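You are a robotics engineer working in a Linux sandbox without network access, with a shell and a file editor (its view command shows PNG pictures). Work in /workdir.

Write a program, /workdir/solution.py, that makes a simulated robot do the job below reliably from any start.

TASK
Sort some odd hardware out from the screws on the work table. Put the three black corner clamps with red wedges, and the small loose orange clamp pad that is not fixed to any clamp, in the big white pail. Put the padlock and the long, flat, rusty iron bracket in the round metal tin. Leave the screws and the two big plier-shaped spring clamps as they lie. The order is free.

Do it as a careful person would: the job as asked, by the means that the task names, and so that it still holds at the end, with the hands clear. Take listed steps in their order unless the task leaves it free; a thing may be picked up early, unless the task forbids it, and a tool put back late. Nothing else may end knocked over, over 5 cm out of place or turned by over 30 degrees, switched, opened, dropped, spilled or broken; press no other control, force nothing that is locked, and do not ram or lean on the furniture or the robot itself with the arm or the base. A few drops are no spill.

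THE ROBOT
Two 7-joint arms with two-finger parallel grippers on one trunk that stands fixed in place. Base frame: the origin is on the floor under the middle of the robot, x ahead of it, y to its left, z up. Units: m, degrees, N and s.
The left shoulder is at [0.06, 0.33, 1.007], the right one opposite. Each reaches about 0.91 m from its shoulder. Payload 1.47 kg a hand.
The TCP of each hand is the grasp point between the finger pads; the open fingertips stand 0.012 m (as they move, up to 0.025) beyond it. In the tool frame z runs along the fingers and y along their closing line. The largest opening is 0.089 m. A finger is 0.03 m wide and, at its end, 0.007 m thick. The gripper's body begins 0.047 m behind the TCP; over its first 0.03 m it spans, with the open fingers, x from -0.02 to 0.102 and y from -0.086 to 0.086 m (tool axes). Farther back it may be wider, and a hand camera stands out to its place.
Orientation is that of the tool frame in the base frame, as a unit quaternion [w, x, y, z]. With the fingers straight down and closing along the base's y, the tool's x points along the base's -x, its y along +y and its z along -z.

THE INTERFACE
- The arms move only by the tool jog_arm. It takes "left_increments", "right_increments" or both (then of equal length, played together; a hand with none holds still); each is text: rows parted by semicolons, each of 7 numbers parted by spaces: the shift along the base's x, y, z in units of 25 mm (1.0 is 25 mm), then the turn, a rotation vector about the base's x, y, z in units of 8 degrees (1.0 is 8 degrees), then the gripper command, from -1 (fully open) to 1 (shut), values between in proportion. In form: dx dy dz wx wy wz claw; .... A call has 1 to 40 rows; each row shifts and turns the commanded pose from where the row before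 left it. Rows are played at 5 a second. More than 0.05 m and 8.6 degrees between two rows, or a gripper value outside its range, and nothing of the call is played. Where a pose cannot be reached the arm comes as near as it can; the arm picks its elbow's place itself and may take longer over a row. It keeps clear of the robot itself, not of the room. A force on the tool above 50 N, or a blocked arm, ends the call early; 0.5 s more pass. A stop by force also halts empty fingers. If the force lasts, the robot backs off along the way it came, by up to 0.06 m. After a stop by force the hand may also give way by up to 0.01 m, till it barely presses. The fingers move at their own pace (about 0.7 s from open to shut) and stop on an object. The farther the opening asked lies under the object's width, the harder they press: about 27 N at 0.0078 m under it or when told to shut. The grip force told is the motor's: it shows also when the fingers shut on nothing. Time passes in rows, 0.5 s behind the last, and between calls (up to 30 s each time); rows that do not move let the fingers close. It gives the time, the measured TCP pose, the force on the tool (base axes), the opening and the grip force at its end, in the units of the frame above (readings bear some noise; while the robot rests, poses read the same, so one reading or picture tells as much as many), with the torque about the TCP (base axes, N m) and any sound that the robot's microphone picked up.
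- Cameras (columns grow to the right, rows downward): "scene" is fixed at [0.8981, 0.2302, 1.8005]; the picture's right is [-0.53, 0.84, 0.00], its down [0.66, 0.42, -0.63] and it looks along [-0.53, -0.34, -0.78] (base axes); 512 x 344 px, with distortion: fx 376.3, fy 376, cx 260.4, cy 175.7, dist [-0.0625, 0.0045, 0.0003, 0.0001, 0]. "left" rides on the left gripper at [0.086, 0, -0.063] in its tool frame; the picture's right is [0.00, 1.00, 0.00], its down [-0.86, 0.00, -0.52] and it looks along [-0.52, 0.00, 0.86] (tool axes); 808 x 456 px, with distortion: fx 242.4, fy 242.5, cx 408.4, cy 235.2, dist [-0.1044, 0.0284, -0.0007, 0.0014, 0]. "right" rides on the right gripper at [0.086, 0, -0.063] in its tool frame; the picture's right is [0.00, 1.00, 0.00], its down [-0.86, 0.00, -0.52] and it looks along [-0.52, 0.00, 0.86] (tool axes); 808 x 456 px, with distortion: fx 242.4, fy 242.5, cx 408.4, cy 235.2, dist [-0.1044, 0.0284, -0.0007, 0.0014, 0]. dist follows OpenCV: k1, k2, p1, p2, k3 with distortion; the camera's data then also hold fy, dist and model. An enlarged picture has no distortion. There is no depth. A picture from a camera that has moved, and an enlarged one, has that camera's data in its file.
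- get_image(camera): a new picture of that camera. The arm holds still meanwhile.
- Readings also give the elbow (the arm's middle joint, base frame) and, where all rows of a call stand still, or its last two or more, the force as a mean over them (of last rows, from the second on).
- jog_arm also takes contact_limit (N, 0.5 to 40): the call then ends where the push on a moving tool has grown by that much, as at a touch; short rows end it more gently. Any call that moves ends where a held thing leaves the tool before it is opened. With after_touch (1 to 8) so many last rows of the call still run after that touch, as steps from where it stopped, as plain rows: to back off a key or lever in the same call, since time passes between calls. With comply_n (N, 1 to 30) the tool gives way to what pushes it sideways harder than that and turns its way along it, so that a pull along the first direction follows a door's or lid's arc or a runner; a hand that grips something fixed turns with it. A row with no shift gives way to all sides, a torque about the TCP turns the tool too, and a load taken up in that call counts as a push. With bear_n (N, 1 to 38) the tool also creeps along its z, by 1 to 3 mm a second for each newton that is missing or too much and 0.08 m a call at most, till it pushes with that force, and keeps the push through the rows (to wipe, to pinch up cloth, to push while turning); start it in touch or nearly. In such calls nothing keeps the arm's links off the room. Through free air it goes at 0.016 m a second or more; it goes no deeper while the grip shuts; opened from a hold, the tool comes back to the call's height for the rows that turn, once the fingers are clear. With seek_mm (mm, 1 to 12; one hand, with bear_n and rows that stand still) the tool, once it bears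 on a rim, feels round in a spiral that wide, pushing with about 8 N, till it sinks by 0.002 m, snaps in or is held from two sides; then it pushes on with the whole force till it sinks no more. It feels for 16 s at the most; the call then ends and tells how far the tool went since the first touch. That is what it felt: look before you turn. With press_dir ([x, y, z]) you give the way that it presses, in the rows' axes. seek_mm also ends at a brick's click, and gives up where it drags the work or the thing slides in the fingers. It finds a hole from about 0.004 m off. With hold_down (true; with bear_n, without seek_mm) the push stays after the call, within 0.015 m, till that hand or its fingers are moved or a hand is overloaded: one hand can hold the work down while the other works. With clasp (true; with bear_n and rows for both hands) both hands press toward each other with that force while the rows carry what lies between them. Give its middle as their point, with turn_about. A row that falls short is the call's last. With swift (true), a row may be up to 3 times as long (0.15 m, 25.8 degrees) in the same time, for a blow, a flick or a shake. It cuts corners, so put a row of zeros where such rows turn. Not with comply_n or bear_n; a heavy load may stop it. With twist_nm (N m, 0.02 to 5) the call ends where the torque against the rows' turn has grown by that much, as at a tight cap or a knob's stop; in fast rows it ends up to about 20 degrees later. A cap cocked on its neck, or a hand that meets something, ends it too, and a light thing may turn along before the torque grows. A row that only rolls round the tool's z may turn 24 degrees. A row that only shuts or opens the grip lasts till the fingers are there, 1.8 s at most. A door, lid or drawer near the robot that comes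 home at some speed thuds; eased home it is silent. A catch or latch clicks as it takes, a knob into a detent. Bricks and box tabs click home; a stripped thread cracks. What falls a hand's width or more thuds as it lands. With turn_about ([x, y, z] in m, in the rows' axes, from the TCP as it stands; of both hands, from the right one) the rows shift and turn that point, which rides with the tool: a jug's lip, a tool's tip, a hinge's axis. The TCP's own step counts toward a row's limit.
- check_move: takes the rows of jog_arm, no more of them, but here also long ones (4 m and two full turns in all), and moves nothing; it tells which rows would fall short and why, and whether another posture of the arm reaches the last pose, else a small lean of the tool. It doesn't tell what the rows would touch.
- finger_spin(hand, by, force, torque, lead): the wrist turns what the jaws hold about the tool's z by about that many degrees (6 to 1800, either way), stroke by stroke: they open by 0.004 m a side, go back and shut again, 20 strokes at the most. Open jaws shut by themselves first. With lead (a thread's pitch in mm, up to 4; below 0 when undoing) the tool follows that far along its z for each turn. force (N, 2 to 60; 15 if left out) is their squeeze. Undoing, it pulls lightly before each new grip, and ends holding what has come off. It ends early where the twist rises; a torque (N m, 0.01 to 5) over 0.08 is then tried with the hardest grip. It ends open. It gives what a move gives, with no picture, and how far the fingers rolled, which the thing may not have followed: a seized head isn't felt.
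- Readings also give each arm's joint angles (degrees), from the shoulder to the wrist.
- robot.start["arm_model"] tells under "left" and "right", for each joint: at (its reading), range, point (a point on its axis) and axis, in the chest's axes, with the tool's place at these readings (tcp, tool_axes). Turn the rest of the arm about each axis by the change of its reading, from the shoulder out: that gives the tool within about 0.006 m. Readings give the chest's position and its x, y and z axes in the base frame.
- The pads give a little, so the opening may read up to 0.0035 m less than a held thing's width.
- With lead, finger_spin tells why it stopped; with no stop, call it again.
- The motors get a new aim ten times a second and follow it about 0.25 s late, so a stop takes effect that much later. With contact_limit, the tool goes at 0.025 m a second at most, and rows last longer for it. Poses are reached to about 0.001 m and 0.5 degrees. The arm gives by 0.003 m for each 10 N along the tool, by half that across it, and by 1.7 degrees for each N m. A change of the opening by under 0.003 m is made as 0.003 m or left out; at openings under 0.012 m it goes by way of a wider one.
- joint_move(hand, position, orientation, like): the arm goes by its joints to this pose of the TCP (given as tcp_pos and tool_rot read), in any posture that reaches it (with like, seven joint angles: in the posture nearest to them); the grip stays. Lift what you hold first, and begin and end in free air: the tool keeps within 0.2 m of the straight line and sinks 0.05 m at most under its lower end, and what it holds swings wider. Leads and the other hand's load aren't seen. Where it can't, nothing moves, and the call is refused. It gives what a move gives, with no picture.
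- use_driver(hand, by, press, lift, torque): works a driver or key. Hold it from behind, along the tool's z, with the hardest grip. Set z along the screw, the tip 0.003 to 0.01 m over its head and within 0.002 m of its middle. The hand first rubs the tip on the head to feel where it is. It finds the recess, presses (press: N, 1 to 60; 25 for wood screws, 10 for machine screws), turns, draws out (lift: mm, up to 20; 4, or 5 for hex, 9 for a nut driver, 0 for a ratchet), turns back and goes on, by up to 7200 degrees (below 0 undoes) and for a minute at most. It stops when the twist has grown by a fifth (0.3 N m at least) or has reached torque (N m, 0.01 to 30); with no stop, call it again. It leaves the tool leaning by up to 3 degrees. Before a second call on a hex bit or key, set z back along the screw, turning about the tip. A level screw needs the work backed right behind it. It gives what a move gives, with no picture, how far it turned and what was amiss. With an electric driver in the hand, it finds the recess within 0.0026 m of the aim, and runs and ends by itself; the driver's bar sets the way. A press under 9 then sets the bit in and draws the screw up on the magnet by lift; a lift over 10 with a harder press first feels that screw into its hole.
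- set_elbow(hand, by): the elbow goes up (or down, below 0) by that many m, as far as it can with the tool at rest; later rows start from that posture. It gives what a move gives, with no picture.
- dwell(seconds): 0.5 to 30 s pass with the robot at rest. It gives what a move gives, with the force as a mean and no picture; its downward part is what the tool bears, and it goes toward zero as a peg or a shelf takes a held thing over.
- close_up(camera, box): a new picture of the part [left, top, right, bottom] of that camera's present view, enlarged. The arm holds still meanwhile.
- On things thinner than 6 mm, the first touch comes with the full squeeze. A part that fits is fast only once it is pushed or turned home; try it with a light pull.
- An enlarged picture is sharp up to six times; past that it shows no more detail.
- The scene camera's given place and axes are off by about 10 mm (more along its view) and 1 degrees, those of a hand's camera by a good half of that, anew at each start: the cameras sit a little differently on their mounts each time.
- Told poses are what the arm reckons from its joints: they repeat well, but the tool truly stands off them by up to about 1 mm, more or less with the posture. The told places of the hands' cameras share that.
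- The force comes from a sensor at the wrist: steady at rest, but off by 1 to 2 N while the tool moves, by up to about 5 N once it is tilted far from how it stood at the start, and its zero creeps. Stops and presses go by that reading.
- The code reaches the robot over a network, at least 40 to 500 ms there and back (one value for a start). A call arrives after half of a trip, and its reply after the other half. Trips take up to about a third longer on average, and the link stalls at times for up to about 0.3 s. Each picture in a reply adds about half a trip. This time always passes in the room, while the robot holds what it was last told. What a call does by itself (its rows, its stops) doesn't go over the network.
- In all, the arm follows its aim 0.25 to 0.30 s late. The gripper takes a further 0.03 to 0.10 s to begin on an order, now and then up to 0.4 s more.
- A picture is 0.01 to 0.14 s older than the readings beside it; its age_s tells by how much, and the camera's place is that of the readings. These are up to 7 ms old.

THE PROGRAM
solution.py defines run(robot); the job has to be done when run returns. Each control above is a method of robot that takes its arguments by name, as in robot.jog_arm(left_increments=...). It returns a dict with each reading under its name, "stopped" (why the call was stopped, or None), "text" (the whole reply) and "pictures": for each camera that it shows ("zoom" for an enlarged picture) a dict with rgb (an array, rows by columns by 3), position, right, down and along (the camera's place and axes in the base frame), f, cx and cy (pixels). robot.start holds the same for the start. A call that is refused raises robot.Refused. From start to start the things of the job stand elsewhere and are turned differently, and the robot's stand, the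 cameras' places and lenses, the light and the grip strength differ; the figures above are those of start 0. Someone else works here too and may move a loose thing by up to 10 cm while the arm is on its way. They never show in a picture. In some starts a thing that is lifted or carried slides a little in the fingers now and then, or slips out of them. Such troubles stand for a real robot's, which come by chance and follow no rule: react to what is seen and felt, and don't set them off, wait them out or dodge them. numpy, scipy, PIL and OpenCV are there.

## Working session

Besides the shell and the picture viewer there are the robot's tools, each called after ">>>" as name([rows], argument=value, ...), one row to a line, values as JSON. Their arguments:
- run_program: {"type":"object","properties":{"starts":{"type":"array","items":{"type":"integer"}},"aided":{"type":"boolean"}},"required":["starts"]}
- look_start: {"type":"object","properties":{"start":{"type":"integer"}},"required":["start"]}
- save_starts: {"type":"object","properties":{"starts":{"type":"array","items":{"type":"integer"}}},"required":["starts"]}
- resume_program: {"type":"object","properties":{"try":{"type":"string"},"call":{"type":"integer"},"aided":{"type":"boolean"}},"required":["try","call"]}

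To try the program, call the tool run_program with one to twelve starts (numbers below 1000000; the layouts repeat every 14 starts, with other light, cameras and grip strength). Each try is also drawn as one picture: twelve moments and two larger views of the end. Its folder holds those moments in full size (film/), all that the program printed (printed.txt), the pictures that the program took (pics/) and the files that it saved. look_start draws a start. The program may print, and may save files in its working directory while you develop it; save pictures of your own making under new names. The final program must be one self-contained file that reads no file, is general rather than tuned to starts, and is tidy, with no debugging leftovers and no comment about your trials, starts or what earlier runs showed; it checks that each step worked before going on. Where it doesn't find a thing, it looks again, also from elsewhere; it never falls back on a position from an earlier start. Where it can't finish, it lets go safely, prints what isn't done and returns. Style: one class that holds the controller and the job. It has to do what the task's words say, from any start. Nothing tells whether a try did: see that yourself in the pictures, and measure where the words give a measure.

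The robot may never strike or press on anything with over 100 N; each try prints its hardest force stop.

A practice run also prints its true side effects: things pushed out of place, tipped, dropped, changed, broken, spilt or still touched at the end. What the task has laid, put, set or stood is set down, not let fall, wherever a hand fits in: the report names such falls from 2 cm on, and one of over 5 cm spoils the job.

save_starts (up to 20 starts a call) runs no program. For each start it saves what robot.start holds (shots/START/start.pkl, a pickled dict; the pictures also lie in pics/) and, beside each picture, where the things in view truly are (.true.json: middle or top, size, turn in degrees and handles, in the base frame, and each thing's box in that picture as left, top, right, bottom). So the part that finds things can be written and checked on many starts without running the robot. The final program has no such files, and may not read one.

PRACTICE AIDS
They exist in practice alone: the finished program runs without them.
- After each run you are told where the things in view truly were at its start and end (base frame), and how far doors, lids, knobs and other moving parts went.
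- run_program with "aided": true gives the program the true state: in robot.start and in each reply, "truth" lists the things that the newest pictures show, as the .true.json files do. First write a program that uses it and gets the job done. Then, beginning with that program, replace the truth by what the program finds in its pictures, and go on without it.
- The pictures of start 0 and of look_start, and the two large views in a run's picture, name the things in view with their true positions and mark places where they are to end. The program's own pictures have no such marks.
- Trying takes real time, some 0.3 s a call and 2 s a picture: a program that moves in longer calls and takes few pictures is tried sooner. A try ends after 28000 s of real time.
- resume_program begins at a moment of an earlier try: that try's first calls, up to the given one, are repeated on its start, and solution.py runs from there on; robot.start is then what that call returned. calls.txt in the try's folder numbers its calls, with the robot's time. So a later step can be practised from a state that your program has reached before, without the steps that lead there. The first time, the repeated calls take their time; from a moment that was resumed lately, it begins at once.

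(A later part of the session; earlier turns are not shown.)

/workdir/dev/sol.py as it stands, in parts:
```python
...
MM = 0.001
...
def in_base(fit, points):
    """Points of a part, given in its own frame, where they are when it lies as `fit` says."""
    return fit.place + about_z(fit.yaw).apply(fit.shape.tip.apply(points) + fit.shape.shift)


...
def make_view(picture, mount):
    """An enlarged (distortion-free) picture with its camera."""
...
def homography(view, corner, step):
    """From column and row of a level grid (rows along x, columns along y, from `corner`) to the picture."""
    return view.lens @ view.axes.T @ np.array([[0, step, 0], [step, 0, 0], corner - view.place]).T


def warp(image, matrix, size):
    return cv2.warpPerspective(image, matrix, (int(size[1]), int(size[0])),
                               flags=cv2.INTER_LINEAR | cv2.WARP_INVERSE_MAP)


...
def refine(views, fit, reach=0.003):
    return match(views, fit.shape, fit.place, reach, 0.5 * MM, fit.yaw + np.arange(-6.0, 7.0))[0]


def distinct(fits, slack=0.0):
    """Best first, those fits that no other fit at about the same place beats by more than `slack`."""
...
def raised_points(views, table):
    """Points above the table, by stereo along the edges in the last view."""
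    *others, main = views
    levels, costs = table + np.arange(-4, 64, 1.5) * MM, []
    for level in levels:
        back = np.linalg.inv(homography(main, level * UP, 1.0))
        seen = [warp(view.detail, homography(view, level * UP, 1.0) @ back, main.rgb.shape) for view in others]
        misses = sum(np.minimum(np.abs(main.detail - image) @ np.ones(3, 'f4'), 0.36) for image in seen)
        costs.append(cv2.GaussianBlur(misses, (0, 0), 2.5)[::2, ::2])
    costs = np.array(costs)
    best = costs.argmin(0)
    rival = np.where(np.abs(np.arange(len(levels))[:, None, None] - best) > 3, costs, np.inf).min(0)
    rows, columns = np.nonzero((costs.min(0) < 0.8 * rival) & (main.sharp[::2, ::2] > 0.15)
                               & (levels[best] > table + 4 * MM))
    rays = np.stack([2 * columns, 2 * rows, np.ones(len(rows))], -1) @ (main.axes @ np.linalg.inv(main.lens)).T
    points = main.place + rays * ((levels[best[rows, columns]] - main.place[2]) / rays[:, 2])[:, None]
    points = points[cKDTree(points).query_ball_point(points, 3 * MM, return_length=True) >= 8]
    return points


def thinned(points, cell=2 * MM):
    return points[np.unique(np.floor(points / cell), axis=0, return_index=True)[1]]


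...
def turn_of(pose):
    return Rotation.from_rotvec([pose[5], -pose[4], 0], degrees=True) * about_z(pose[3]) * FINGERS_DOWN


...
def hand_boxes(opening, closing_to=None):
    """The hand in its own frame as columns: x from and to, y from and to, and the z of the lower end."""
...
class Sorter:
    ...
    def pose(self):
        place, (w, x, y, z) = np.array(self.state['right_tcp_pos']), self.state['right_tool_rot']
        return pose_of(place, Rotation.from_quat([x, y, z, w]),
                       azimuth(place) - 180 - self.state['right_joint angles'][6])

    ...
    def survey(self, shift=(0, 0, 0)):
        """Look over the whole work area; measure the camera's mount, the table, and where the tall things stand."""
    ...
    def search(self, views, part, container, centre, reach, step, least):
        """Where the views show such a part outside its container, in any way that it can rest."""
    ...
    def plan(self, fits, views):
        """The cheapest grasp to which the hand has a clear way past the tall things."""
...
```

>>> run_program(starts=[0,1,2], aided=true)

```text
start 0: the program ran to its end; ended at 337 s after 157 calls; force stops 0; side effects: none; picture: runs/013_start0/film.png
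truly, at the start (base frame, m): padlock middle [0.694, -0.325, 0.809], turned -35.0 degrees; sorting tin middle [0.467, -0.17, 0.829], turned -90.0 degrees; corner clamp middle [0.627, -0.195, 0.817], turned 178.0 degrees; white pail middle [0.482, 0.14, 0.9], turned -90.0 degrees; corner clamp middle [0.644, -0.138, 0.817], turned 108.0 degrees; corner clamp middle [0.694, -0.109, 0.817], turned -60.0 degrees; orange clamp pad middle [0.45, -0.335, 0.807], turned -92.0 degrees; rusty iron bracket middle [0.513, -0.029, 0.806], turned -168.0 degrees
truly, at the end (base frame, m): padlock middle [0.467, -0.168, 0.812], turned -12.0 degrees; sorting tin middle [0.467, -0.171, 0.829], turned -90.0 degrees; corner clamp middle [0.482, 0.182, 0.834], turned -174.0 degrees; white pail middle [0.487, 0.155, 0.9], turned -90.0 degrees; corner clamp middle [0.472, 0.142, 0.848], turned 47.0 degrees; corner clamp middle [0.516, 0.141, 0.826], turned -120.0 degrees; orange clamp pad middle [0.451, 0.118, 0.811], turned 142.0 degrees; rusty iron bracket middle [0.463, -0.166, 0.844], turned -26.0 degrees; red clamp wedge middle [0.473, 0.146, 0.858], slid to -0.0 (shut 0.0, open 0.02); tuck tab middle [0.468, 0.261, 0.884], turned to 70.0 degrees (shut 5.0, open 100.0); red clamp wedge middle [0.471, 0.182, 0.833], slid to -0.0 (shut 0.0, open 0.02); red clamp wedge middle [0.513, 0.13, 0.829], slid to -0.0 (shut 0.0, open 0.02); small carton lid middle [0.494, 0.272, 0.87], turned to 158.0 degrees (shut 0.0, open 200.0); side flap middle [0.557, 0.245, 0.872], turned to 112.0 degrees (shut 0.0, open 200.0); side flap middle [0.434, 0.323, 0.865], turned to 72.0 degrees (shut 0.0, open 200.0); bagged 30 mm crystal button middle [0.582, 0.079, 0.804], turned -90.0 degrees
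truly, parts that move: tuck tab turns from 5 (shut) to 100 (open) degrees: 68 at the start, 68 to 68 on the way, 68 at the end; tuck tab turns from 5 (shut) to 100 (open) degrees: 72 at the start, 72 to 72 on the way, 72 at the end; green door curtain turns from -1 (shut) to 80 (open) degrees: 0.7 at the start, 0.7 to 0.7 on the way, 0.7 at the end; red clamp wedge slides from 0 (shut) to 20 (open) mm: -0 at the start, -0 to -0 on the way, -0 at the end; clamp handle turns from 0 (shut) to 46 (open) degrees: -0 at the start, -0 to -0 on the way, -0 at the end; clamp handle turns from 0 (shut) to 46 (open) degrees: -0 at the start, -0 to -0 on the way, -0 at the end; tuck tab turns from 5 (shut) to 100 (open) degrees: 68 at the start, 68 to 70 on the way, 70 at the end; side flap turns from 0 (shut) to 200 (open) degrees: 112 at the start, 112 to 112 on the way, 112 at the end
0,90,t0)
140 fingers 0.046 0.0465 z 0.8462 [0.0, -0.1, 0.3] [33, 3, -13, 135, 1, 42, 123]
150 arrived True 39 [([0.468, -0.168, 0.812], 0)]
150 == padlock True
162 located ['0.86 r0 (0.512,-0.028,192) e(-0.5,1.5,0,t0)']
162 plan cost 0.4 w 3 open 17 [0.565, -0.016, 0.827, -258.0, 0.0, 0.0] tip 5
170 hover 0.85 r0 (0.514,-0.028,191) e(1.0,1.0,-1,t0) shift [ 1.5 -0.5]
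177 fingers 0 0.002 z 0.8281 [-0.4, -0.3, 0.2] [46, 34, -18, 95, 12, 53, 102]
185 stand 0.43 r0 (0.465,-0.171,0) e(-2.0,0.0,90,t0)
193 fingers 0.011 0.0107 z 0.8950 [-0.7, -3.4, 0.1] [17, 17, -6, 110, 26, 86, -60]
200 arrived True 1108 [([0.463, -0.166, 0.844], 31)]
200 == iron bracket True
208 located ['0.65 r0 (0.644,-0.137,108) e(0.2,1.2,0,t0)', '0.64 r0 (0.694,-0.108,300) e(-0.3,1.2,0,t0)', '0.60 r0 (0.627,-0.194,177) e(-0.3,1.2,-1,t0)']
208 plan cost 5.0 w 24 open 38 [0.679, -0.083, 0.83, -60.0, 0.0, 0.0] tip 7
219 hover 0.55 r0 (0.694,-0.111,299) e(0.2,-1.8,-1,t0) shift [ 0.5 -3. ]
224 fingers 0 0.026 z 0.8295 [0.0, -0.2, 0.2] [11, 48, 17, 70, -14, 63, -91]
232 stand 0.26 r0 (0.480,0.144,0) e(-2.0,4.0,90,t0)
240 heard thud
240 fingers 0.042 0.042 z 0.9839 [-0.3, -0.2, 0.1] [39, 35, 15, 69, -10, 71, -2]
246 arrived True 2107 [([0.627, -0.195, 0.817], 0), ([0.644, -0.138, 0.817], 0), ([0.494, 0.153, 0.826], 90)]
246 == corner clamp True
255 located ['0.64 r0 (0.644,-0.137,108) e(-0.1,1.2,0,t0)', '0.60 r0 (0.627,-0.194,177) e(-0.1,1.2,-1,t0)']
255 plan cost 6.6 w 52 open 66 [0.603, -0.193, 0.841, -183.0, 12.987, -0.584] tip 20
262 hover 0.54 r0 (0.626,-0.194,177) e(-0.6,0.7,-1,t0) shift [-0.5 -0.5]
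269 fingers 0 0.052 z 0.8401 [0.1, 0.8, -0.3] [19, 19, -5, 119, -5, 30, 22]
276 stand 0.26 r0 (0.484,0.152,0) e(-5.0,-1.0,90,t0)
285 fingers 0.068 0.0675 z 0.9811 [0.1, -0.1, -0.1] [41, 31, 11, 73, -6, 76, 21]
290 arrived True 3965 [([0.484, 0.181, 0.835], 35), ([0.644, -0.138, 0.817], 0), ([0.515, 0.141, 0.826], 90)]
290 == corner clamp True
299 located ['0.66 r0 (0.644,-0.137,108) e(-0.1,1.2,0,t0)']
299 plan cost 11.7 w 52 open 62 [0.638, -0.119, 0.839, -72.0, 0.0, 0.0] tip 19
308 hover 0.54 r0 (0.644,-0.139,107) e(-0.1,-1.3,-1,t0) shift [ 0.  -2.5]
314 fingers 0 0.052 z 0.8420 [0.6, 0.3, 2.9] [16, 35, 5, 89, -4, 56, -86]
322 stand 0.24 r0 (0.487,0.152,0) e(-1.0,-3.0,90,t0)
330 fingers 0.068 0.0675 z 0.9823 [-0.1, -0.2, 0.3] [48, 34, 1, 70, -1, 70, 3]
337 arrived True 5877 [([0.482, 0.182, 0.834], 32), ([0.472, 0.142, 0.848], 70), ([0.516, 0.141, 0.826], 90)]
337 == corner clamp True
all sorted

start 1: the program ran to its end; ended at 360 s after 156 calls; force stops 0; side effects: none; picture: runs/013_start1/film.png
truly, at the start (base frame, m): padlock middle [0.698, -0.299, 0.809], turned -142.0 degrees; sorting tin middle [0.467, -0.17, 0.829], turned -90.0 degrees; corner clamp middle [0.627, -0.195, 0.817], turned 178.0 degrees; white pail middle [0.482, 0.14, 0.9], turned -90.0 degrees; corner clamp middle [0.644, -0.138, 0.817], turned 108.0 degrees; corner clamp middle [0.694, -0.109, 0.817], turned -60.0 degrees; orange clamp pad middle [0.448, -0.323, 0.807], turned -105.0 degrees; rusty iron bracket middle [0.46, -0.016, 0.806], turned -176.0 degrees; tuck tab middle [0.468, 0.26, 0.884], turned to 70.0 degrees (shut 5.0, open 100.0); small carton lid middle [0.494, 0.271, 0.87], turned to 158.0 degrees (shut 0.0, open 200.0); side flap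 middle [0.557, 0.245, 0.872], turned to 112.0 degrees (shut 0.0, open 200.0); side flap middle [0.434, 0.323, 0.865], turned to 72.0 degrees (shut 0.0, open 200.0); side flap middle [0.516, 0.341, 0.866], turned to 152.0 degrees (shut 0.0, open 200.0); bagged 30 mm crystal button middle [0.582, 0.079, 0.804], turned -90.0 degrees; tuck tab middle [0.384, 0.399, 0.887], turned to 72.0 degrees (shut 5.0, open 100.0); small clear bag middle [0.583, 0.079, 0.802]
truly, at the end (base frame, m): padlock middle [0.463, -0.171, 0.812], turned -125.0 degrees; sorting tin middle [0.466, -0.171, 0.829], turned -90.0 degrees; corner clamp middle [0.461, 0.134, 0.835], turned -168.0 degrees; white pail middle [0.486, 0.143, 0.9], turned -90.0 degrees; corner clamp middle [0.508, 0.124, 0.848], turned 50.0 degrees; corner clamp middle [0.494, 0.171, 0.831], turned -18.0 degrees; orange clamp pad middle [0.515, 0.113, 0.81], turned -98.0 degrees; rusty iron bracket middle [0.462, -0.166, 0.842], turned -39.0 degrees; red clamp wedge middle [0.515, 0.131, 0.852], slid to -0.0 (shut 0.0, open 0.02); red clamp wedge middle [0.455, 0.13, 0.827], slid to -0.0 (shut 0.0, open 0.02); tuck tab middle [0.468, 0.26, 0.884], turned to 70.0 degrees (shut 5.0, open 100.0); red clamp wedge middle [0.503, 0.169, 0.826], slid to -0.0 (shut 0.0, open 0.02); small carton lid middle [0.494, 0.271, 0.87], turned to 158.0 degrees (shut 0.0, open 200.0); side flap middle [0.557, 0.245, 0.872], turned to 112.0 degrees (shut 0.0, open 200.0); bagged 30 mm crystal button middle [0.582, 0.079, 0.804], turned -90.0 degrees; small clear bag middle [0.583, 0.079, 0.802]
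truly, parts that move: tuck tab turns from 5 (shut) to 100 (open) degrees: 70 at the start, 70 to 70 on the way, 70 at the end; small carton lid turns from 0 (shut) to 200 (open) degrees: 158 at the start, 158 to 158 on the way, 158 at the end; side flap turns from 0 (shut) to 200 (open) degrees: 112 at the start, 112 to 112 on the way, 112 at the end; side flap turns from 0 (shut) to 200 (open) degrees: 72 at the start, 72 to 72 on the way, 72 at the end; side flap turns from 0 (shut) to 200 (open) degrees: 152 at the start, 152 to 152 on the way, 152 at the end; tuck tab turns from 5 (shut) to 100 (open) degrees: 72 at the start, 72 to 72 on the way, 72 at the end; tuck tab turns from 5 (shut) to 100 (open) degrees: 68 at the start, 68 to 68 on the way, 68 at the end; green door curtain turns from -1 (shut) to 80 (open) degrees: 0.7 at the start, 0.7 to 0.7 on the way, 0.7 at the end
0,-0.0,90,t0)
149 fingers 0.047 0.0472 z 0.8446 [0.0, 0.1, -0.1] [30, 4, -8, 135, 1, 41, 56]
156 arrived True 40 [([0.464, -0.171, 0.812], 0)]
156 == padlock True
170 located ['0.85 r0 (0.459,-0.017,184) e(-1.0,-0.5,0,t0)']
170 plan cost 0.4 w 3 open 17 [0.513, -0.013, 0.829, -266.0, 0.0, 0.0] tip 5
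180 hover 0.79 r0 (0.459,-0.016,184) e(-1.0,0.5,0,t0) shift [0. 1.]
186 fingers 0 0.002 z 0.8291 [0.0, -0.1, -0.5] [45, 25, -11, 108, 6, 47, 117]
195 stand 0.40 r0 (0.465,-0.172,0) e(-1.0,-1.0,90,t0)
204 fingers 0.01 0.01 z 0.8977 [-0.1, 0.2, -0.3] [14, 14, -4, 114, 31, 82, -53]
211 arrived True 892 [([0.462, -0.166, 0.842], 32)]
211 == iron bracket True
221 located ['0.62 r0 (0.642,-0.138,108) e(-1.5,-0.3,0,t0)', '0.60 r0 (0.692,-0.109,300) e(-2.0,0.2,0,t0)', '0.59 r0 (0.625,-0.195,178) e(-1.5,-0.3,0,t0)']
221 plan cost 5.4 w 24 open 38 [0.677, -0.084, 0.827, -60.0, 0.0, 0.0] tip 3
232 hover 0.55 r0 (0.694,-0.111,299) e(0.0,-1.8,-1,t0) shift [ 2. -2.]
238 fingers 0 0.026 z 0.8265 [-0.2, -0.3, -0.4] [11, 48, 17, 71, -15, 63, -90]
246 stand 0.31 r0 (0.483,0.137,0) e(1.0,-3.0,90,t0)
254 heard thud
254 fingers 0.042 0.0423 z 0.9848 [-0.1, 0.1, -0.3] [39, 36, 15, 67, -9, 74, -3]
261 arrived True 2887 [([0.627, -0.195, 0.817], 0), ([0.644, -0.138, 0.817], 0), ([0.493, 0.15, 0.83], 166)]
261 == corner clamp True
272 located ['0.62 r0 (0.643,-0.138,107) e(-1.5,0.2,-1,t0)', '0.58 r0 (0.625,-0.195,177) e(-1.5,-0.3,-1,t0)']
272 plan cost 6.3 w 52 open 66 [0.602, -0.194, 0.842, -183.0, 12.985, -0.634] tip 20
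280 hover 0.53 r0 (0.625,-0.195,177) e(-2.0,-0.3,-1,t0) shift [-0.5  0. ]
287 fingers 0 0.052 z 0.8429 [0.1, -0.1, 2.1] [16, 19, -2, 119, -7, 30, 24]
294 stand 0.32 r0 (0.484,0.148,0) e(-3.0,3.0,91,t0)
304 fingers 0.068 0.0672 z 0.9834 [0.1, 0.1, -0.2] [39, 30, 14, 74, -7, 75, 22]
309 arrived True 5149 [([0.458, 0.143, 0.84], 38), ([0.644, -0.138, 0.817], 0), ([0.493, 0.169, 0.829], 144)]
309 == corner clamp True
319 located ['0.64 r0 (0.643,-0.138,108) e(-1.5,-0.3,0,t0)']
319 plan cost 4.7 w 52 open 66 [0.635, -0.117, 0.841, -72.0, 0.0, 0.0] tip 19
328 hover 0.55 r0 (0.644,-0.139,107) e(-0.5,-1.3,-1,t0) shift [ 1. -1.]
336 fingers 0 0.052 z 0.8415 [-0.3, 0.1, -0.4] [15, 35, 6, 89, -4, 56, -85]
344 stand 0.28 r0 (0.486,0.140,0) e(1.0,-3.0,90,t0)
354 fingers 0.068 0.0677 z 0.9807 [-0.2, 0.0, -0.5] [46, 33, 2, 70, -2, 71, 3]
359 arrived True 5980 [([0.461, 0.134, 0.835], 90), ([0.508, 0.124, 0.848], 25), ([0.494, 0.171, 0.831], 159)]
359 == corner clamp True
all sorted

start 2: the program ran to its end; ended at 467 s after 221 calls; force stops 0; side effects: none; picture: runs/013_start2/film.png
truly, at the start (base frame, m): padlock middle [0.643, -0.304, 0.808], turned 54.0 degrees; sorting tin middle [0.417, -0.17, 0.829], turned -90.0 degrees; corner clamp middle [0.577, -0.195, 0.817], turned 178.0 degrees; white pail middle [0.432, 0.14, 0.9], turned -90.0 degrees; corner clamp middle [0.594, -0.138, 0.817], turned 108.0 degrees; corner clamp middle [0.644, -0.109, 0.817], turned -60.0 degrees; orange clamp pad middle [0.426, -0.305, 0.807], turned 143.0 degrees; rusty iron bracket middle [0.463, -0.029, 0.806], turned -168.0 degrees; tuck tab middle [0.418, 0.26, 0.884], turned to 70.0 degrees (shut 5.0, open 100.0); small carton lid middle [0.444, 0.271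, 0.87], turned to 158.0 degrees (shut 0.0, open 200.0); side flap middle [0.507, 0.245, 0.872], turned to 112.0 degrees (shut 0.0, open 200.0)
truly, at the end (base frame, m): padlock middle [0.678, -0.265, 0.808], turned 54.0 degrees; sorting tin middle [0.416, -0.17, 0.829], turned -90.0 degrees; corner clamp middle [0.41, 0.16, 0.855], turned 130.0 degrees; white pail middle [0.425, 0.147, 0.9], turned -90.0 degrees; corner clamp middle [0.441, 0.148, 0.821], turned 129.0 degrees; corner clamp middle [0.406, 0.121, 0.834], turned -27.0 degrees; orange clamp pad middle [0.45, 0.188, 0.81], turned -128.0 degrees; rusty iron bracket middle [0.412, -0.167, 0.84], turned -27.0 degrees; red clamp wedge middle [0.402, 0.168, 0.855], slid to -0.0 (shut 0.0, open 0.02); tuck tab middle [0.418, 0.26, 0.884], turned to 70.0 degrees (shut 5.0, open 100.0); red clamp wedge middle [0.412, 0.115, 0.827], slid to -0.0 (shut 0.0, open 0.02); red clamp wedge middle [0.435, 0.156, 0.824], slid to -0.0 (shut 0.0, open 0.02); small carton lid middle [0.444, 0.271, 0.87], turned to 158.0 degrees (shut 0.0, open 200.0); side flap middle [0.507, 0.245, 0.872], turned to 112.0 degrees (shut 0.0, open 200.0); side flap middle [0.384, 0.323, 0.865], turned to 72.0 degrees (shut 0.0, open 200.0); bagged 30 mm crystal button middle [0.532, 0.079, 0.804], turned -90.0 degrees
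truly, parts that move: tuck tab turns from 5 (shut) to 100 (open) degrees: 70 at the start, 70 to 70 on the way, 70 at the end; small carton lid turns from 0 (shut) to 200 (open) degrees: 158 at the start, 158 to 158 on the way, 158 at the end; side flap turns from 0 (shut) to 200 (open) degrees: 112 at the start, 112 to 112 on the way, 112 at the end; tuck tab turns from 5 (shut) to 100 (open) degrees: 68 at the start, 68 to 68 on the way, 68 at the end; tuck tab turns from 5 (shut) to 100 (open) degrees: 72 at the start, 72 to 72 on the way, 72 at the end; tuck tab turns from 5 (shut) to 100 (open) degrees: 30 at the start, 30 to 30 on the way, 30 at the end; wide carton lid turns from 0 (shut) to 200 (open) degrees: 163 at the start, 163 to 163 on the way, 163 at the end; red clamp wedge slides from 0 (shut) to 20 (open) mm: -0 at the start, -0 to 0.2 on the way, -0 at the end
nd; trying again
276 located ['0.71 r0 (0.679,-0.267,53) e(1.0,-1.5,-1,t0)']
padlock: there is no room for the hand; trying again
280 == padlock False
295 located ['0.87 r0 (0.464,-0.030,192) e(1.0,-0.5,0,t0)']
295 plan cost 0.5 w 3 open 17 [0.517, -0.018, 0.829, -258.0, 0.0, 0.0] tip 5
304 hover 0.86 r0 (0.464,-0.030,192) e(1.0,-0.5,0,t0) shift [0. 0.]
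310 fingers 0 0.0022 z 0.8283 [-0.4, -0.1, -0.2] [38, 25, -4, 108, 2, 47, 111]
318 stand 0.41 r0 (0.418,-0.170,0) e(1.0,-0.0,90,t0)
326 fingers 0.01 0.0101 z 0.8962 [-0.4, -0.3, -0.5] [12, 10, 1, 120, 26, 83, -60]
333 arrived True 798 [([0.412, -0.167, 0.84], 34)]
333 == iron bracket True
341 located ['0.63 r0 (0.595,-0.138,108) e(1.0,-0.3,0,t0)', '0.61 r0 (0.644,-0.109,300) e(0.5,0.2,0,t0)', '0.59 r0 (0.578,-0.195,178) e(1.0,-0.3,0,t0)']
341 plan cost 3.9 w 52 open 62 [0.589, -0.121, 0.841, -72.0, 0.0, 0.0] tip 19
352 hover 0.54 r0 (0.595,-0.139,108) e(1.0,-0.8,0,t0) shift [ 0.  -0.5]
358 fingers 0 0.0518 z 0.8414 [-0.4, -0.2, -0.3] [4, 28, 20, 102, -12, 52, -79]
365 stand 0.24 r0 (0.430,0.141,0) e(-2.0,1.0,90,t0)
372 fingers 0.068 0.0677 z 0.9821 [-0.3, -0.4, -0.4] [29, 29, 34, 80, -16, 76, -76]
379 arrived True 1484 [([0.577, -0.195, 0.817], 0), ([0.446, 0.138, 0.821], 0), ([0.644, -0.109, 0.817], 0)]
379 == corner clamp True
388 located ['0.63 r0 (0.644,-0.109,300) e(0.2,-0.1,0,t0)', '0.61 r0 (0.578,-0.196,178) e(1.2,-0.6,0,t0)']
388 plan cost 1.3 w 24 open 38 [0.635, -0.093, 0.827, -60.0, 0.0, 0.0] tip 3
400 hover 0.49 r0 (0.645,-0.110,300) e(1.2,-1.1,0,t0) shift [ 1. -1.]
405 fingers 0 0.0209 z 0.8291 [-0.1, 0.4, 3.2] [11, 39, 15, 86, -11, 56, -91]
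412 stand 0.30 r0 (0.429,0.147,0) e(-0.0,3.0,90,t0)
419 fingers 0.037 0.0367 z 0.9815 [-0.3, -0.1, 0.0] [31, 29, 30, 80, -14, 75, -88]
426 arrived True 3229 [([0.577, -0.195, 0.817], 0), ([0.441, 0.147, 0.821], 0), ([0.412, 0.114, 0.834], 90)]
426 == corner clamp True
435 located ['0.60 r0 (0.578,-0.195,178) e(0.7,-0.1,0,t0)']
435 plan cost 14.1 w 52 open 66 [0.555, -0.194, 0.841, -182.0, 0.0, 0.0] tip 19
441 hover 0.50 r0 (0.577,-0.196,178) e(-0.3,-0.6,0,t0) shift [-1.  -0.5]
447 fingers 0 0.0518 z 0.8417 [-0.5, -0.7, 2.2] [13, 17, 2, 117, -1, 46, 18]
454 stand 0.32 r0 (0.423,0.147,0) e(-1.0,2.0,90,t0)
462 fingers 0.068 0.0677 z 0.9822 [-0.2, -0.3, -0.3] [37, 21, 20, 88, -7, 72, 23]
467 arrived True 5344 [([0.41, 0.16, 0.855], 21), ([0.441, 0.148, 0.821], 0), ([0.406, 0.121, 0.834], 90)]
467 == corner clamp True
not done: a padlock is not in the metal tin
```

```bash
cd /workdir; head -40 runs/013_start2/printed.txt; echo; head -22 runs/013_start0/printed.txt; echo; head -22 runs/013_start1/printed.txt
```

```text
29 survey table 0.7995 [-1.8  1.6 -3.1 -0.7 -6.6 -4.1] ['0.41 r0 (0.434,0.136,0) e(2.0,-4.0,90,t0)', '0.63 r0 (0.418,-0.170,0) e(1.0,-0.0,90,t0)', '0.21 r0 (0.714,-0.202,0) e(-14.0,-3.0,90,t0)']
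66 located ['0.86 r0 (0.427,-0.305,143) e(1.0,-0.5,0,t0)']
66 plan cost 2.6 w 18 open 32 [0.428, -0.304, 0.828, -127.0, 0.0, 0.0] tip 4
73 hover 0.61 r0 (0.427,-0.305,140) e(1.0,-0.0,-3,t0) shift [0.  0.5]
78 fingers 0 0.018 z 0.8288 [-0.2, 0.0, 0.0] [12, -5, -8, 148, -1, 37, -48]
86 stand 0.32 r0 (0.434,0.137,0) e(2.0,-3.0,90,t0)
94 heard thud
94 fingers 0.034 0.0338 z 0.9720 [0.0, -0.1, 0.1] [39, 26, 16, 82, -8, 73, -44]
100 arrived True 180 [([0.435, 0.136, 0.81], 90)]
100 == loose clamp pad True
112 located ['0.71 r0 (0.643,-0.305,52) e(0.5,-0.5,-2,t0)']
112 plan cost 18.4 w 38 open 52 [0.648, -0.315, 0.833, -218.0, 7.367, 10.711] tip 10
117 hover 0.60 r0 (0.643,-0.305,52) e(-0.0,-0.5,-2,t0) shift [-0.5  0. ]
123 MOVE [0.647, -0.316, 0.833, -217.818, 7.352, 10.833] [0.65, -0.316, 0.841, -217.818, 8.22, 10.533] [12, 27, -16, 106, 26, 43, 18] 0.0 ['pick', 'g', 'set_fingers']
padlock: the arm fell short; trying again
144 located ['0.71 r0 (0.652,-0.296,52) e(1.0,-1.0,-2,t0)']
144 plan cost 18.8 w 38 open 52 [0.65, -0.301, 0.833, -218.0, 7.158, 10.852] tip 10
150 hover 0.61 r0 (0.651,-0.296,53) e(0.5,-1.0,-1,t0) shift [-0.5  0. ]
156 MOVE [0.65, -0.302, 0.834, -217.818, 7.17, 10.654] [0.652, -0.303, 0.84, -217.818, 7.858, 10.538] [15, 28, -17, 105, 27, 44, 19] 0.0 ['pick', 'g', 'set_fingers']
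padlock: the arm fell short; trying again
177 located ['0.73 r0 (0.663,-0.286,51) e(0.5,-1.0,-1,t0)']
177 plan cost 62.5 w 38 open 52 [0.665, -0.301, 0.836, -219.0, 13.396, 22.283] tip 12
183 hover 0.59 r0 (0.662,-0.286,52) e(-0.5,-1.0,0,t0) shift [-1.  0.]
189 fingers 0 0.0 z 0.8401 [0.6, -1.0, 4.2] [12, 29, -18, 105, 48, 44, 2]
191 fingers 0.052 0.0515 z 0.8402 [-0.2, -0.3, -0.7] [12, 29, -18, 105, 48, 44, 2]
padlock: the fingers did not close on it as planned; trying again
211 located ['0.72 r0 (0.668,-0.281,51) e(1.5,-1.0,-1,t0)']
211 plan cost 68.0 w 38 open 48 [0.679, -0.303, 0.836, -219.0, 12.976, 22.53] tip 12
218 hover 0.59 r0 (0.667,-0.282,54) e(0.5,-1.5,2,t0) shift [-1.  -0.5]
224 fingers 0 0.0 z 0.8385 [-1.0, -0.6, 3.1] [12, 32, -18, 101, 48, 46, 3]
225 fingers 0.048 0.0475 z 0.8353 [-0.4, -0.6, -0.5] [12, 32, -18, 101, 48, 46, 3]
padlock: the fingers did not close on it as planned; trying again
245 located ['0.72 r0 (0.679,-0.267,54) e(1.0,-2.0,0,t0)']
padlock: there is no room for the hand; trying again
256 located ['0.71 r0 (0.679,-0.267,53) e(1.0,-1.5,-1,t0)']
padlock: there is no room for the hand; trying again
266 located ['0.71 r0 (0.679,-0.267,53) e(1.0,-1.5,-1,t0)']
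padlock: there is no room for the hand; trying again
276 located ['0.71 r0 (0.679,-0.267,53) e(1.0,-1.5,-1,t0)']
padlock: there is no room for the hand; trying again

29 survey table 0.7980 [ 6.2 -1.5 13.5  5.3 -2.3 16.1] ['0.41 r0 (0.482,0.138,0) e(0.0,-2.0,90,t0)', '0.64 r0 (0.466,-0.168,0) e(-1.0,2.0,90,t0)', '0.23 r0 (0.764,-0.200,0)']
68 located ['0.80 r0 (0.449,-0.333,268) e(-0.5,2.0,0,t0)']
68 plan cost 2.1 w 18 open 32 [0.448, -0.333, 0.827, -182.0, 0.0, 0.0] tip 4
73 hover 0.58 r0 (0.451,-0.334,269) e(0.5,0.5,1,t0) shift [ 1.  -1.5]
79 fingers 0 0.018 z 0.8277 [-0.2, -0.1, 0.1] [5, -2, -6, 145, 0, 37, 1]
87 stand 0.31 r0 (0.481,0.137,0) e(-1.0,-3.0,90,t0)
95 heard thud
95 fingers 0.034 0.034 z 0.9709 [0.0, -0.2, 0.2] [37, 33, 16, 73, -9, 76, 6]
100 arrived True 128 [([0.449, 0.113, 0.811], 0)]
100 == loose clamp pad True
112 located ['0.72 r0 (0.693,-0.324,324) e(-0.5,1.5,-1,t0)']
112 plan cost 7.7 w 38 open 52 [0.686, -0.334, 0.828, -306.0, 0.0, 0.0] tip 6
121 hover 0.58 r0 (0.696,-0.324,324) e(2.0,1.5,-1,t0) shift [2.5 0. ]
127 fingers 0 0.038 z 0.8278 [0.0, -0.1, 0.1] [14, 41, -20, 85, 15, 57, 117]
133 stand 0.35 r0 (0.469,-0.168,0) e(2.0,2.0,90,t0)
140 fingers 0.046 0.0465 z 0.8462 [0.0, -0.1, 0.3] [33, 3, -13, 135, 1, 42, 123]
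150 arrived True 39 [([0.468, -0.168, 0.812], 0)]
150 == padlock True
162 located ['0.86 r0 (0.512,-0.028,192) e(-0.5,1.5,0,t0)']
162 plan cost 0.4 w 3 open 17 [0.565, -0.016, 0.827, -258.0, 0.0, 0.0] tip 5
170 hover 0.85 r0 (0.514,-0.028,191) e(1.0,1.0,-1,t0) shift [ 1.5 -0.5]
177 fingers 0 0.002 z 0.8281 [-0.4, -0.3, 0.2] [46, 34, -18, 95, 12, 53, 102]

32 survey table 0.7995 [-0.6 -0.3  1.4 -3.1  2.2 -0.5] ['0.43 r0 (0.478,0.138,0) e(-4.0,-2.0,90,t0)', '0.61 r0 (0.466,-0.170,0) e(-1.0,-0.0,90,t0)', '0.21 r0 (0.762,-0.202,0)']
69 located ['0.86 r0 (0.446,-0.324,255) e(-1.5,-0.5,0,t0)']
69 plan cost 0.7 w 12 open 26 [0.448, -0.32, 0.828, -105.0, 0.0, 0.0] tip 4
76 hover 0.64 r0 (0.447,-0.324,255) e(-0.5,-1.0,0,t0) shift [ 1.  -0.5]
83 fingers 0 0.012 z 0.8295 [-0.1, -0.1, 0.0] [13, -2, -12, 144, 0, 38, -73]
91 stand 0.38 r0 (0.483,0.142,0) e(1.0,2.0,90,t0)
100 heard thud
100 fingers 0.028 0.0281 z 0.9722 [0.1, 0.0, -0.1] [41, 34, 12, 69, -7, 77, -69]
107 arrived True 63 [([0.528, 0.138, 0.81], 90)]
107 == loose clamp pad True
120 located ['0.73 r0 (0.697,-0.299,216) e(-1.0,0.5,-2,t0)']
120 plan cost 22.9 w 38 open 48 [0.691, -0.299, 0.834, -234.0, 7.263, 10.782] tip 10
127 hover 0.63 r0 (0.696,-0.298,215) e(-2.0,1.5,-3,t0) shift [-1.  1.]
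134 fingers 0 0.0392 z 0.8339 [0.1, -0.1, -0.2] [12, 35, -15, 94, 26, 47, 37]
140 stand 0.34 r0 (0.464,-0.170,0) e(-3.0,-0.0,90,t0)
149 fingers 0.047 0.0472 z 0.8446 [0.0, 0.1, -0.1] [30, 4, -8, 135, 1, 41, 56]
156 arrived True 40 [([0.464, -0.171, 0.812], 0)]
156 == padlock True
170 located ['0.85 r0 (0.459,-0.017,184) e(-1.0,-0.5,0,t0)']
170 plan cost 0.4 w 3 open 17 [0.513, -0.013, 0.829, -266.0, 0.0, 0.0] tip 5
180 hover 0.79 r0 (0.459,-0.016,184) e(-1.0,0.5,0,t0) shift [0. 1.]
186 fingers 0 0.002 z 0.8291 [0.0, -0.1, -0.5] [45, 25, -11, 108, 6, 47, 117]
```

View /workdir/runs/013_start2/film.png

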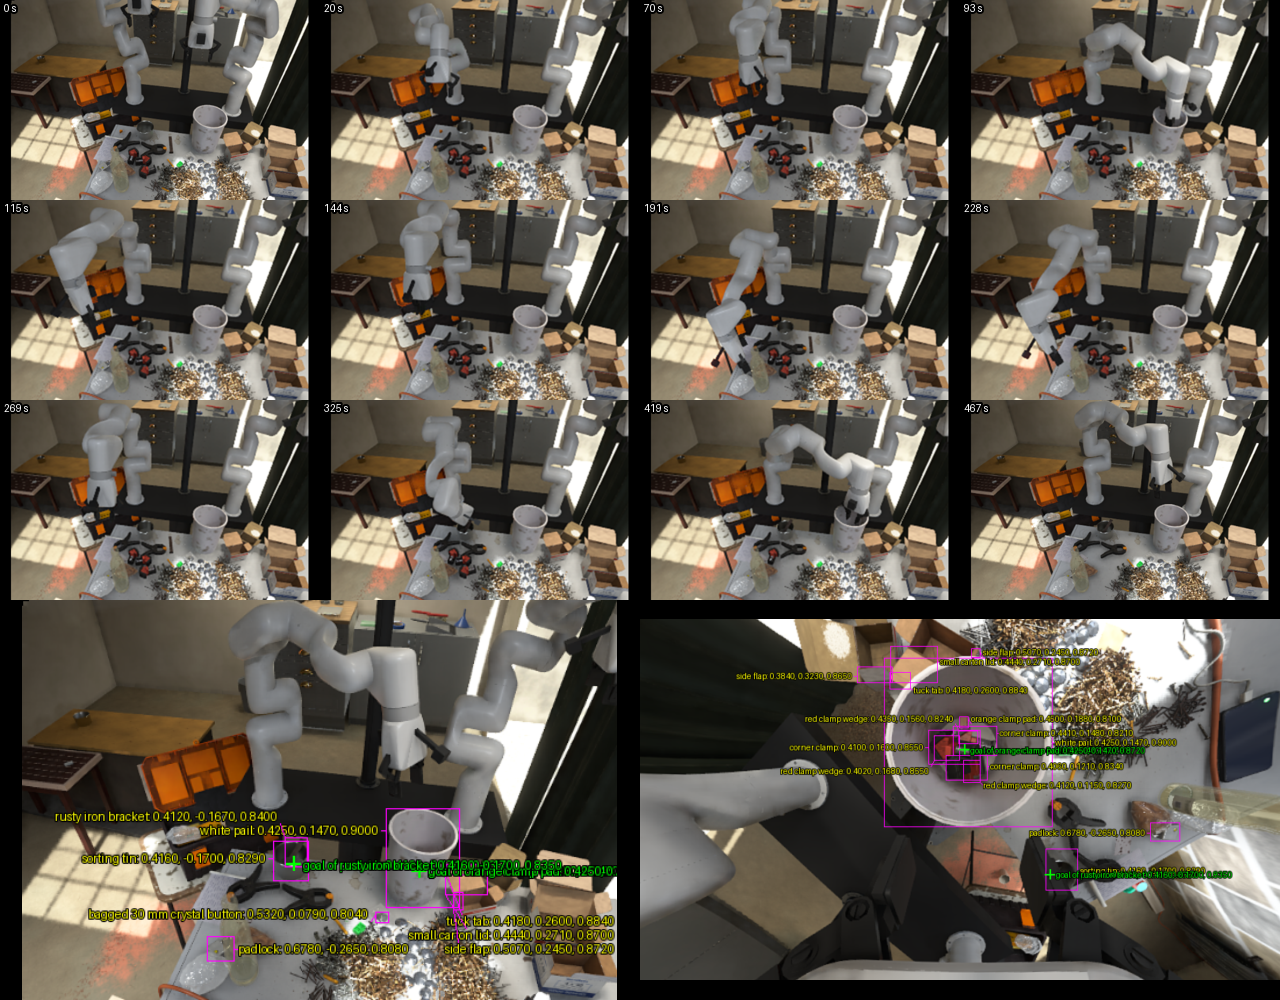

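```bash
cd /workdir/dev; cat > g.py <<'E'
"""helpers for logs of the new format"""
import sys,pickle,time; sys.path.insert(0,'/workdir/dev')
import numpy as np, cv2
import sol as S
np.set_printoptions(precision=3,suppress=True,linewidth=200)
class R0:
    start=pickle.load(open('/workdir/shots/0/start.pkl','rb'))
    class Refused(Exception): pass
PARTS={p.name:(p,c) for p,c,_ in S.JOB}
def load(run): return pickle.load(open(f'/workdir/runs/{run}/log.pkl','rb'))
def view(e,mount=None):
    p=dict(e['pic']); p['rgb']=cv2.imdecode(p['rgb'],1); return S.make_view(p,e['mount'] if mount is None else mount)
_s=None
def sorter(L):
    """a Sorter after the first survey"""
    s=S.Sorter(R0); n=len(S.Sorter.SURVEY); s.mount=L[n]['mount']; s.table=L[n]['table']; s.overview=[1]
    it=iter([view(e,s.mount) for e in L[:n]]); s.look_from=lambda *a,**k: next(it); s.survey(); return s
def inspections(L):
    k=0; out=[]
    while k<len(L):
        if L[k]['tag']=='inspect': out.append(k); k+=3
        else: k+=1
    return out
def inspect(s,L,k):
    it=iter([view(e) for e in L[k:k+3]]); s.look_from=lambda *a,**k: next(it)
    v=view(L[k+2]); c=np.r_[v.place[:2],s.table]
    return s.inspect(c),c
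def fits_of(s,views,c,part,cont):
    rough=s.search(views,part,cont,c,0.075,1.5e-3,0.7*part.sure)
    return S.distinct([f for f in (S.refine(views,f) for f in S.distinct(rough,0.1)) if f.score>=part.sure])[:None if part is S.CLAMP else 1]
def draw(s,views,c,fits,grasps=(),half=0.08,step=0.00025,level=0.008):
    corner=c-np.array([half,half,-level]); n=int(2*half/step)
    im=S.warp(views[-1].rgb,S.homography(views[-1],corner,step),(n,n)); raw=im.copy()
    px=lambda p:(int((p[1]-corner[1])/step),int((p[0]-corner[0])/step))
    for p in S.thinned(S.raised_points(views,s.table)):
        h=min(1,(p[2]-s.table)/0.04); cv2.circle(im,px(p),2,tuple(int(x) for x in cv2.applyColorMap(np.uint8([[255*h]]),cv2.COLORMAP_JET)[0,0][::-1]),-1)
    for f in fits:
        for solid,_ in f.shape.part.solids:
            cv2.polylines(im,[cv2.convexHull(np.array([px(p) for p in S.in_base(f,solid)]))],True,(255,255,255),1)
    for g in grasps:
        T=S.turn_of(g.pose)
        for b in S.hand_boxes(g.opening,g.width)[[0,6]]:
            q=[g.pose[:3]+T.apply([x,y,b[4]]) for x,y in ((b[0],b[2]),(b[1],b[2]),(b[1],b[3]),(b[0],b[3]))]
            cv2.polylines(im,[np.array([px(p) for p in q])],True,(0,255,0),1)
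    return np.hstack([raw,im])[::-1,::-1,::-1]
E
cat > d1.py <<'E'
from g import *
ims=[]
for a in sys.argv[1:]:
    run,i=a.split(':'); L=load(run); s=sorter(L); k=inspections(L)[int(i)]; part,cont=PARTS[L[k]['part']]
    views,c=inspect(s,L,k); fits=fits_of(s,views,c,part,cont)
    try: g=[s.plan(fits,views)]; print(a,part.name,'%.1f w%.0f o%.0f'%(g[0].cost,g[0].width*1e3,g[0].opening*1e3),g[0].pose)
    except RuntimeError as e: g=[]; print(e)
    ims.append(draw(s,views,c,fits,g))
cv2.imwrite('/workdir/pics/d1.png',np.vstack(ims))
E
python3 d1.py 013_start2:1 013_start1:1
```

```text
013_start2:1 padlock 18.3 w38 o52 [   0.648   -0.315    0.833 -217.       7.316   10.746]
013_start1:1 padlock 21.5 w38 o48 [   0.688   -0.296    0.834 -234.       7.283   10.768]
```

View /workdir/pics/d1.png

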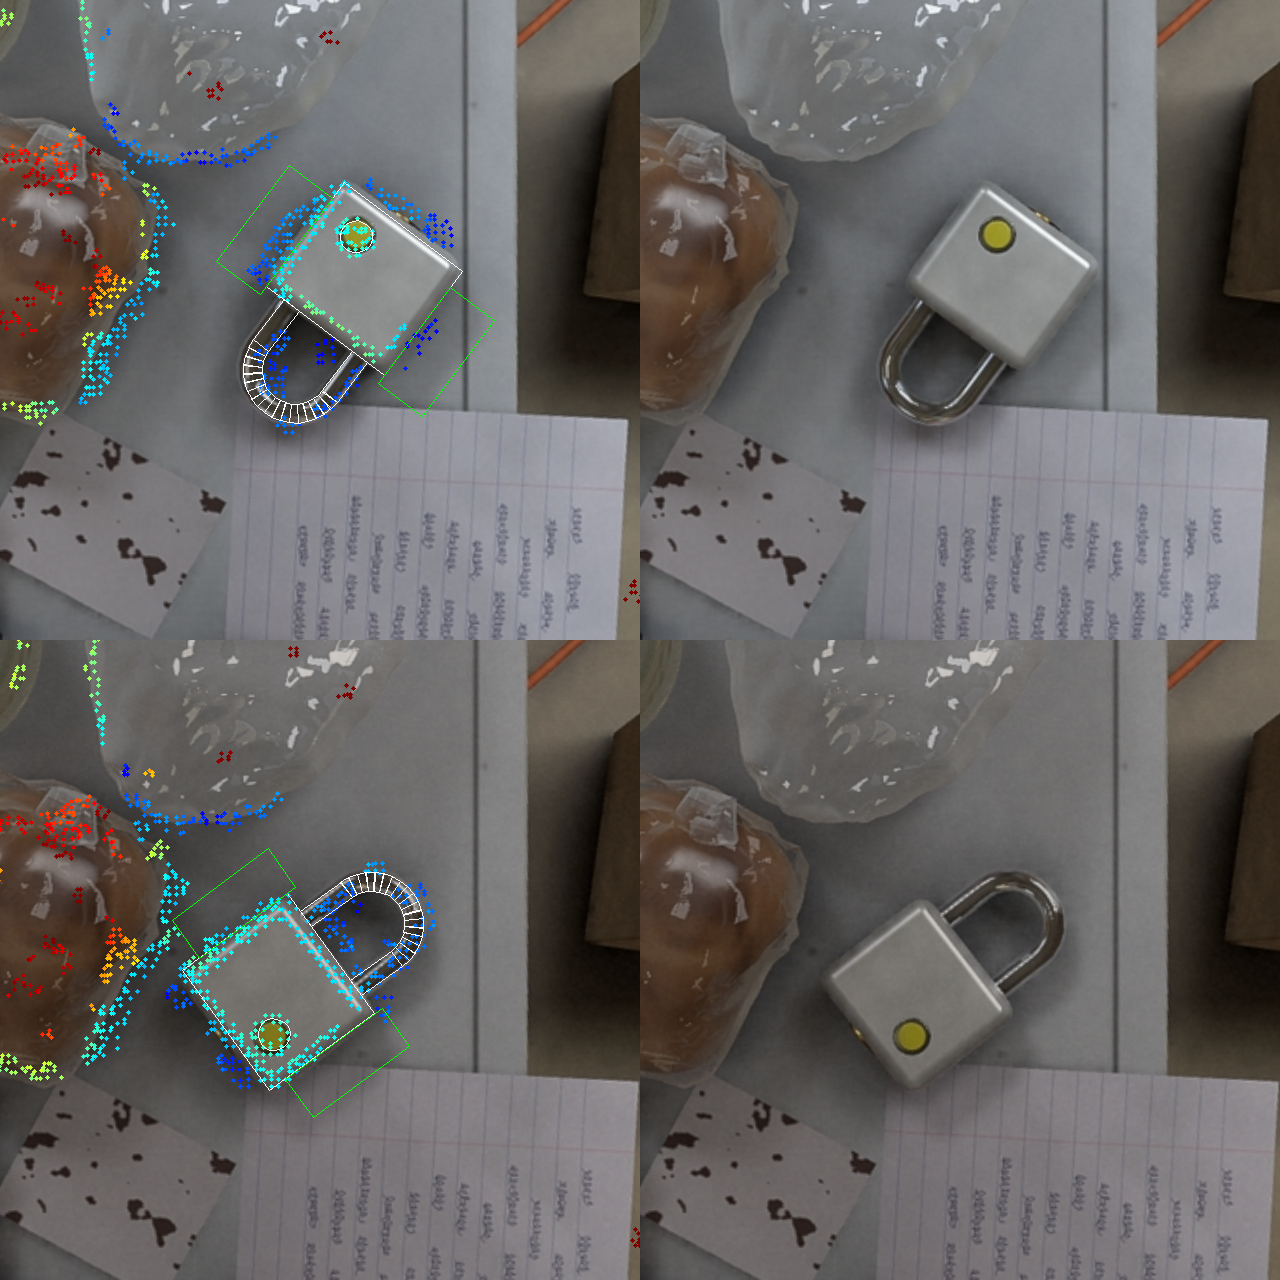

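```bash
cd /workdir/dev; python3 - <<'E'
s=open('sol.py').read()
old=s[s.index("    rows, columns = np.nonzero((costs.min(0) < 0.8 * rival)"):s.index("    rays = np.stack([2 * columns")]
new="""    on_edge = main.sharp > np.maximum(0.35, 0.8 * ndimage.maximum_filter(main.sharp, 7))
    rows, columns = np.nonzero((costs.min(0) < 0.8 * rival) & on_edge[::2, ::2] & (levels[best] > table + 4 * MM))
"""
s=s.replace(old,new).replace("""    points = points[cKDTree(points).query_ball_point(points, 3 * MM, return_length=True) >= 8]
    return points
""","""    return points[cKDTree(points).query_ball_point(points, 3 * MM, return_length=True) >= 5]
""")
open('sol.py','w').write(s)
E
cat > d1.py <<'E'
from g import *
ims=[]; cache={}
for a in sys.argv[1:]:
    run,i=a.split(':')
    if run not in cache: L=load(run); cache[run]=L,sorter(L)
    L,s=cache[run]; k=inspections(L)[int(i)]; part,cont=PARTS[L[k]['part']]
    views,c=inspect(s,L,k); fits=fits_of(s,views,c,part,cont); print(views[-1].rgb.shape)
    try: g=[s.plan(fits,views)]; print(a,part.name,'%.1f w%.0f o%.0f'%(g[0].cost,g[0].width*1e3,g[0].opening*1e3),g[0].pose)
    except RuntimeError as e: g=[]; print(e)
    im=draw(s,views,c,fits,g); ims.append(im if len(sys.argv)<4 else im[:,:im.shape[0]])
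cv2.imwrite('/workdir/pics/d1.png',np.vstack(ims) if len(ims)<3 else np.vstack([np.hstack(ims[i:i+2]) for i in range(0,len(ims),2)]))
E
python3 d1.py 013_start2:1 013_start1:2 013_start1:3 013_start1:5
```

```text
(455, 808, 3)
013_start2:1 padlock 5.6 w38 o48 [   0.651   -0.31     0.83  -217.       0.       0.   ]
(455, 808, 3)
013_start1:2 iron bracket 0.4 w3 o17 [   0.513   -0.013    0.829 -266.       0.       0.   ]
(455, 808, 3)
013_start1:3 corner clamp 4.1 w52 o62 [  0.635  -0.117   0.841 -72.      0.      0.   ]
(455, 808, 3)
013_start1:5 corner clamp 3.1 w52 o66 [  0.636  -0.116   0.841 -72.      0.      0.   ]
```

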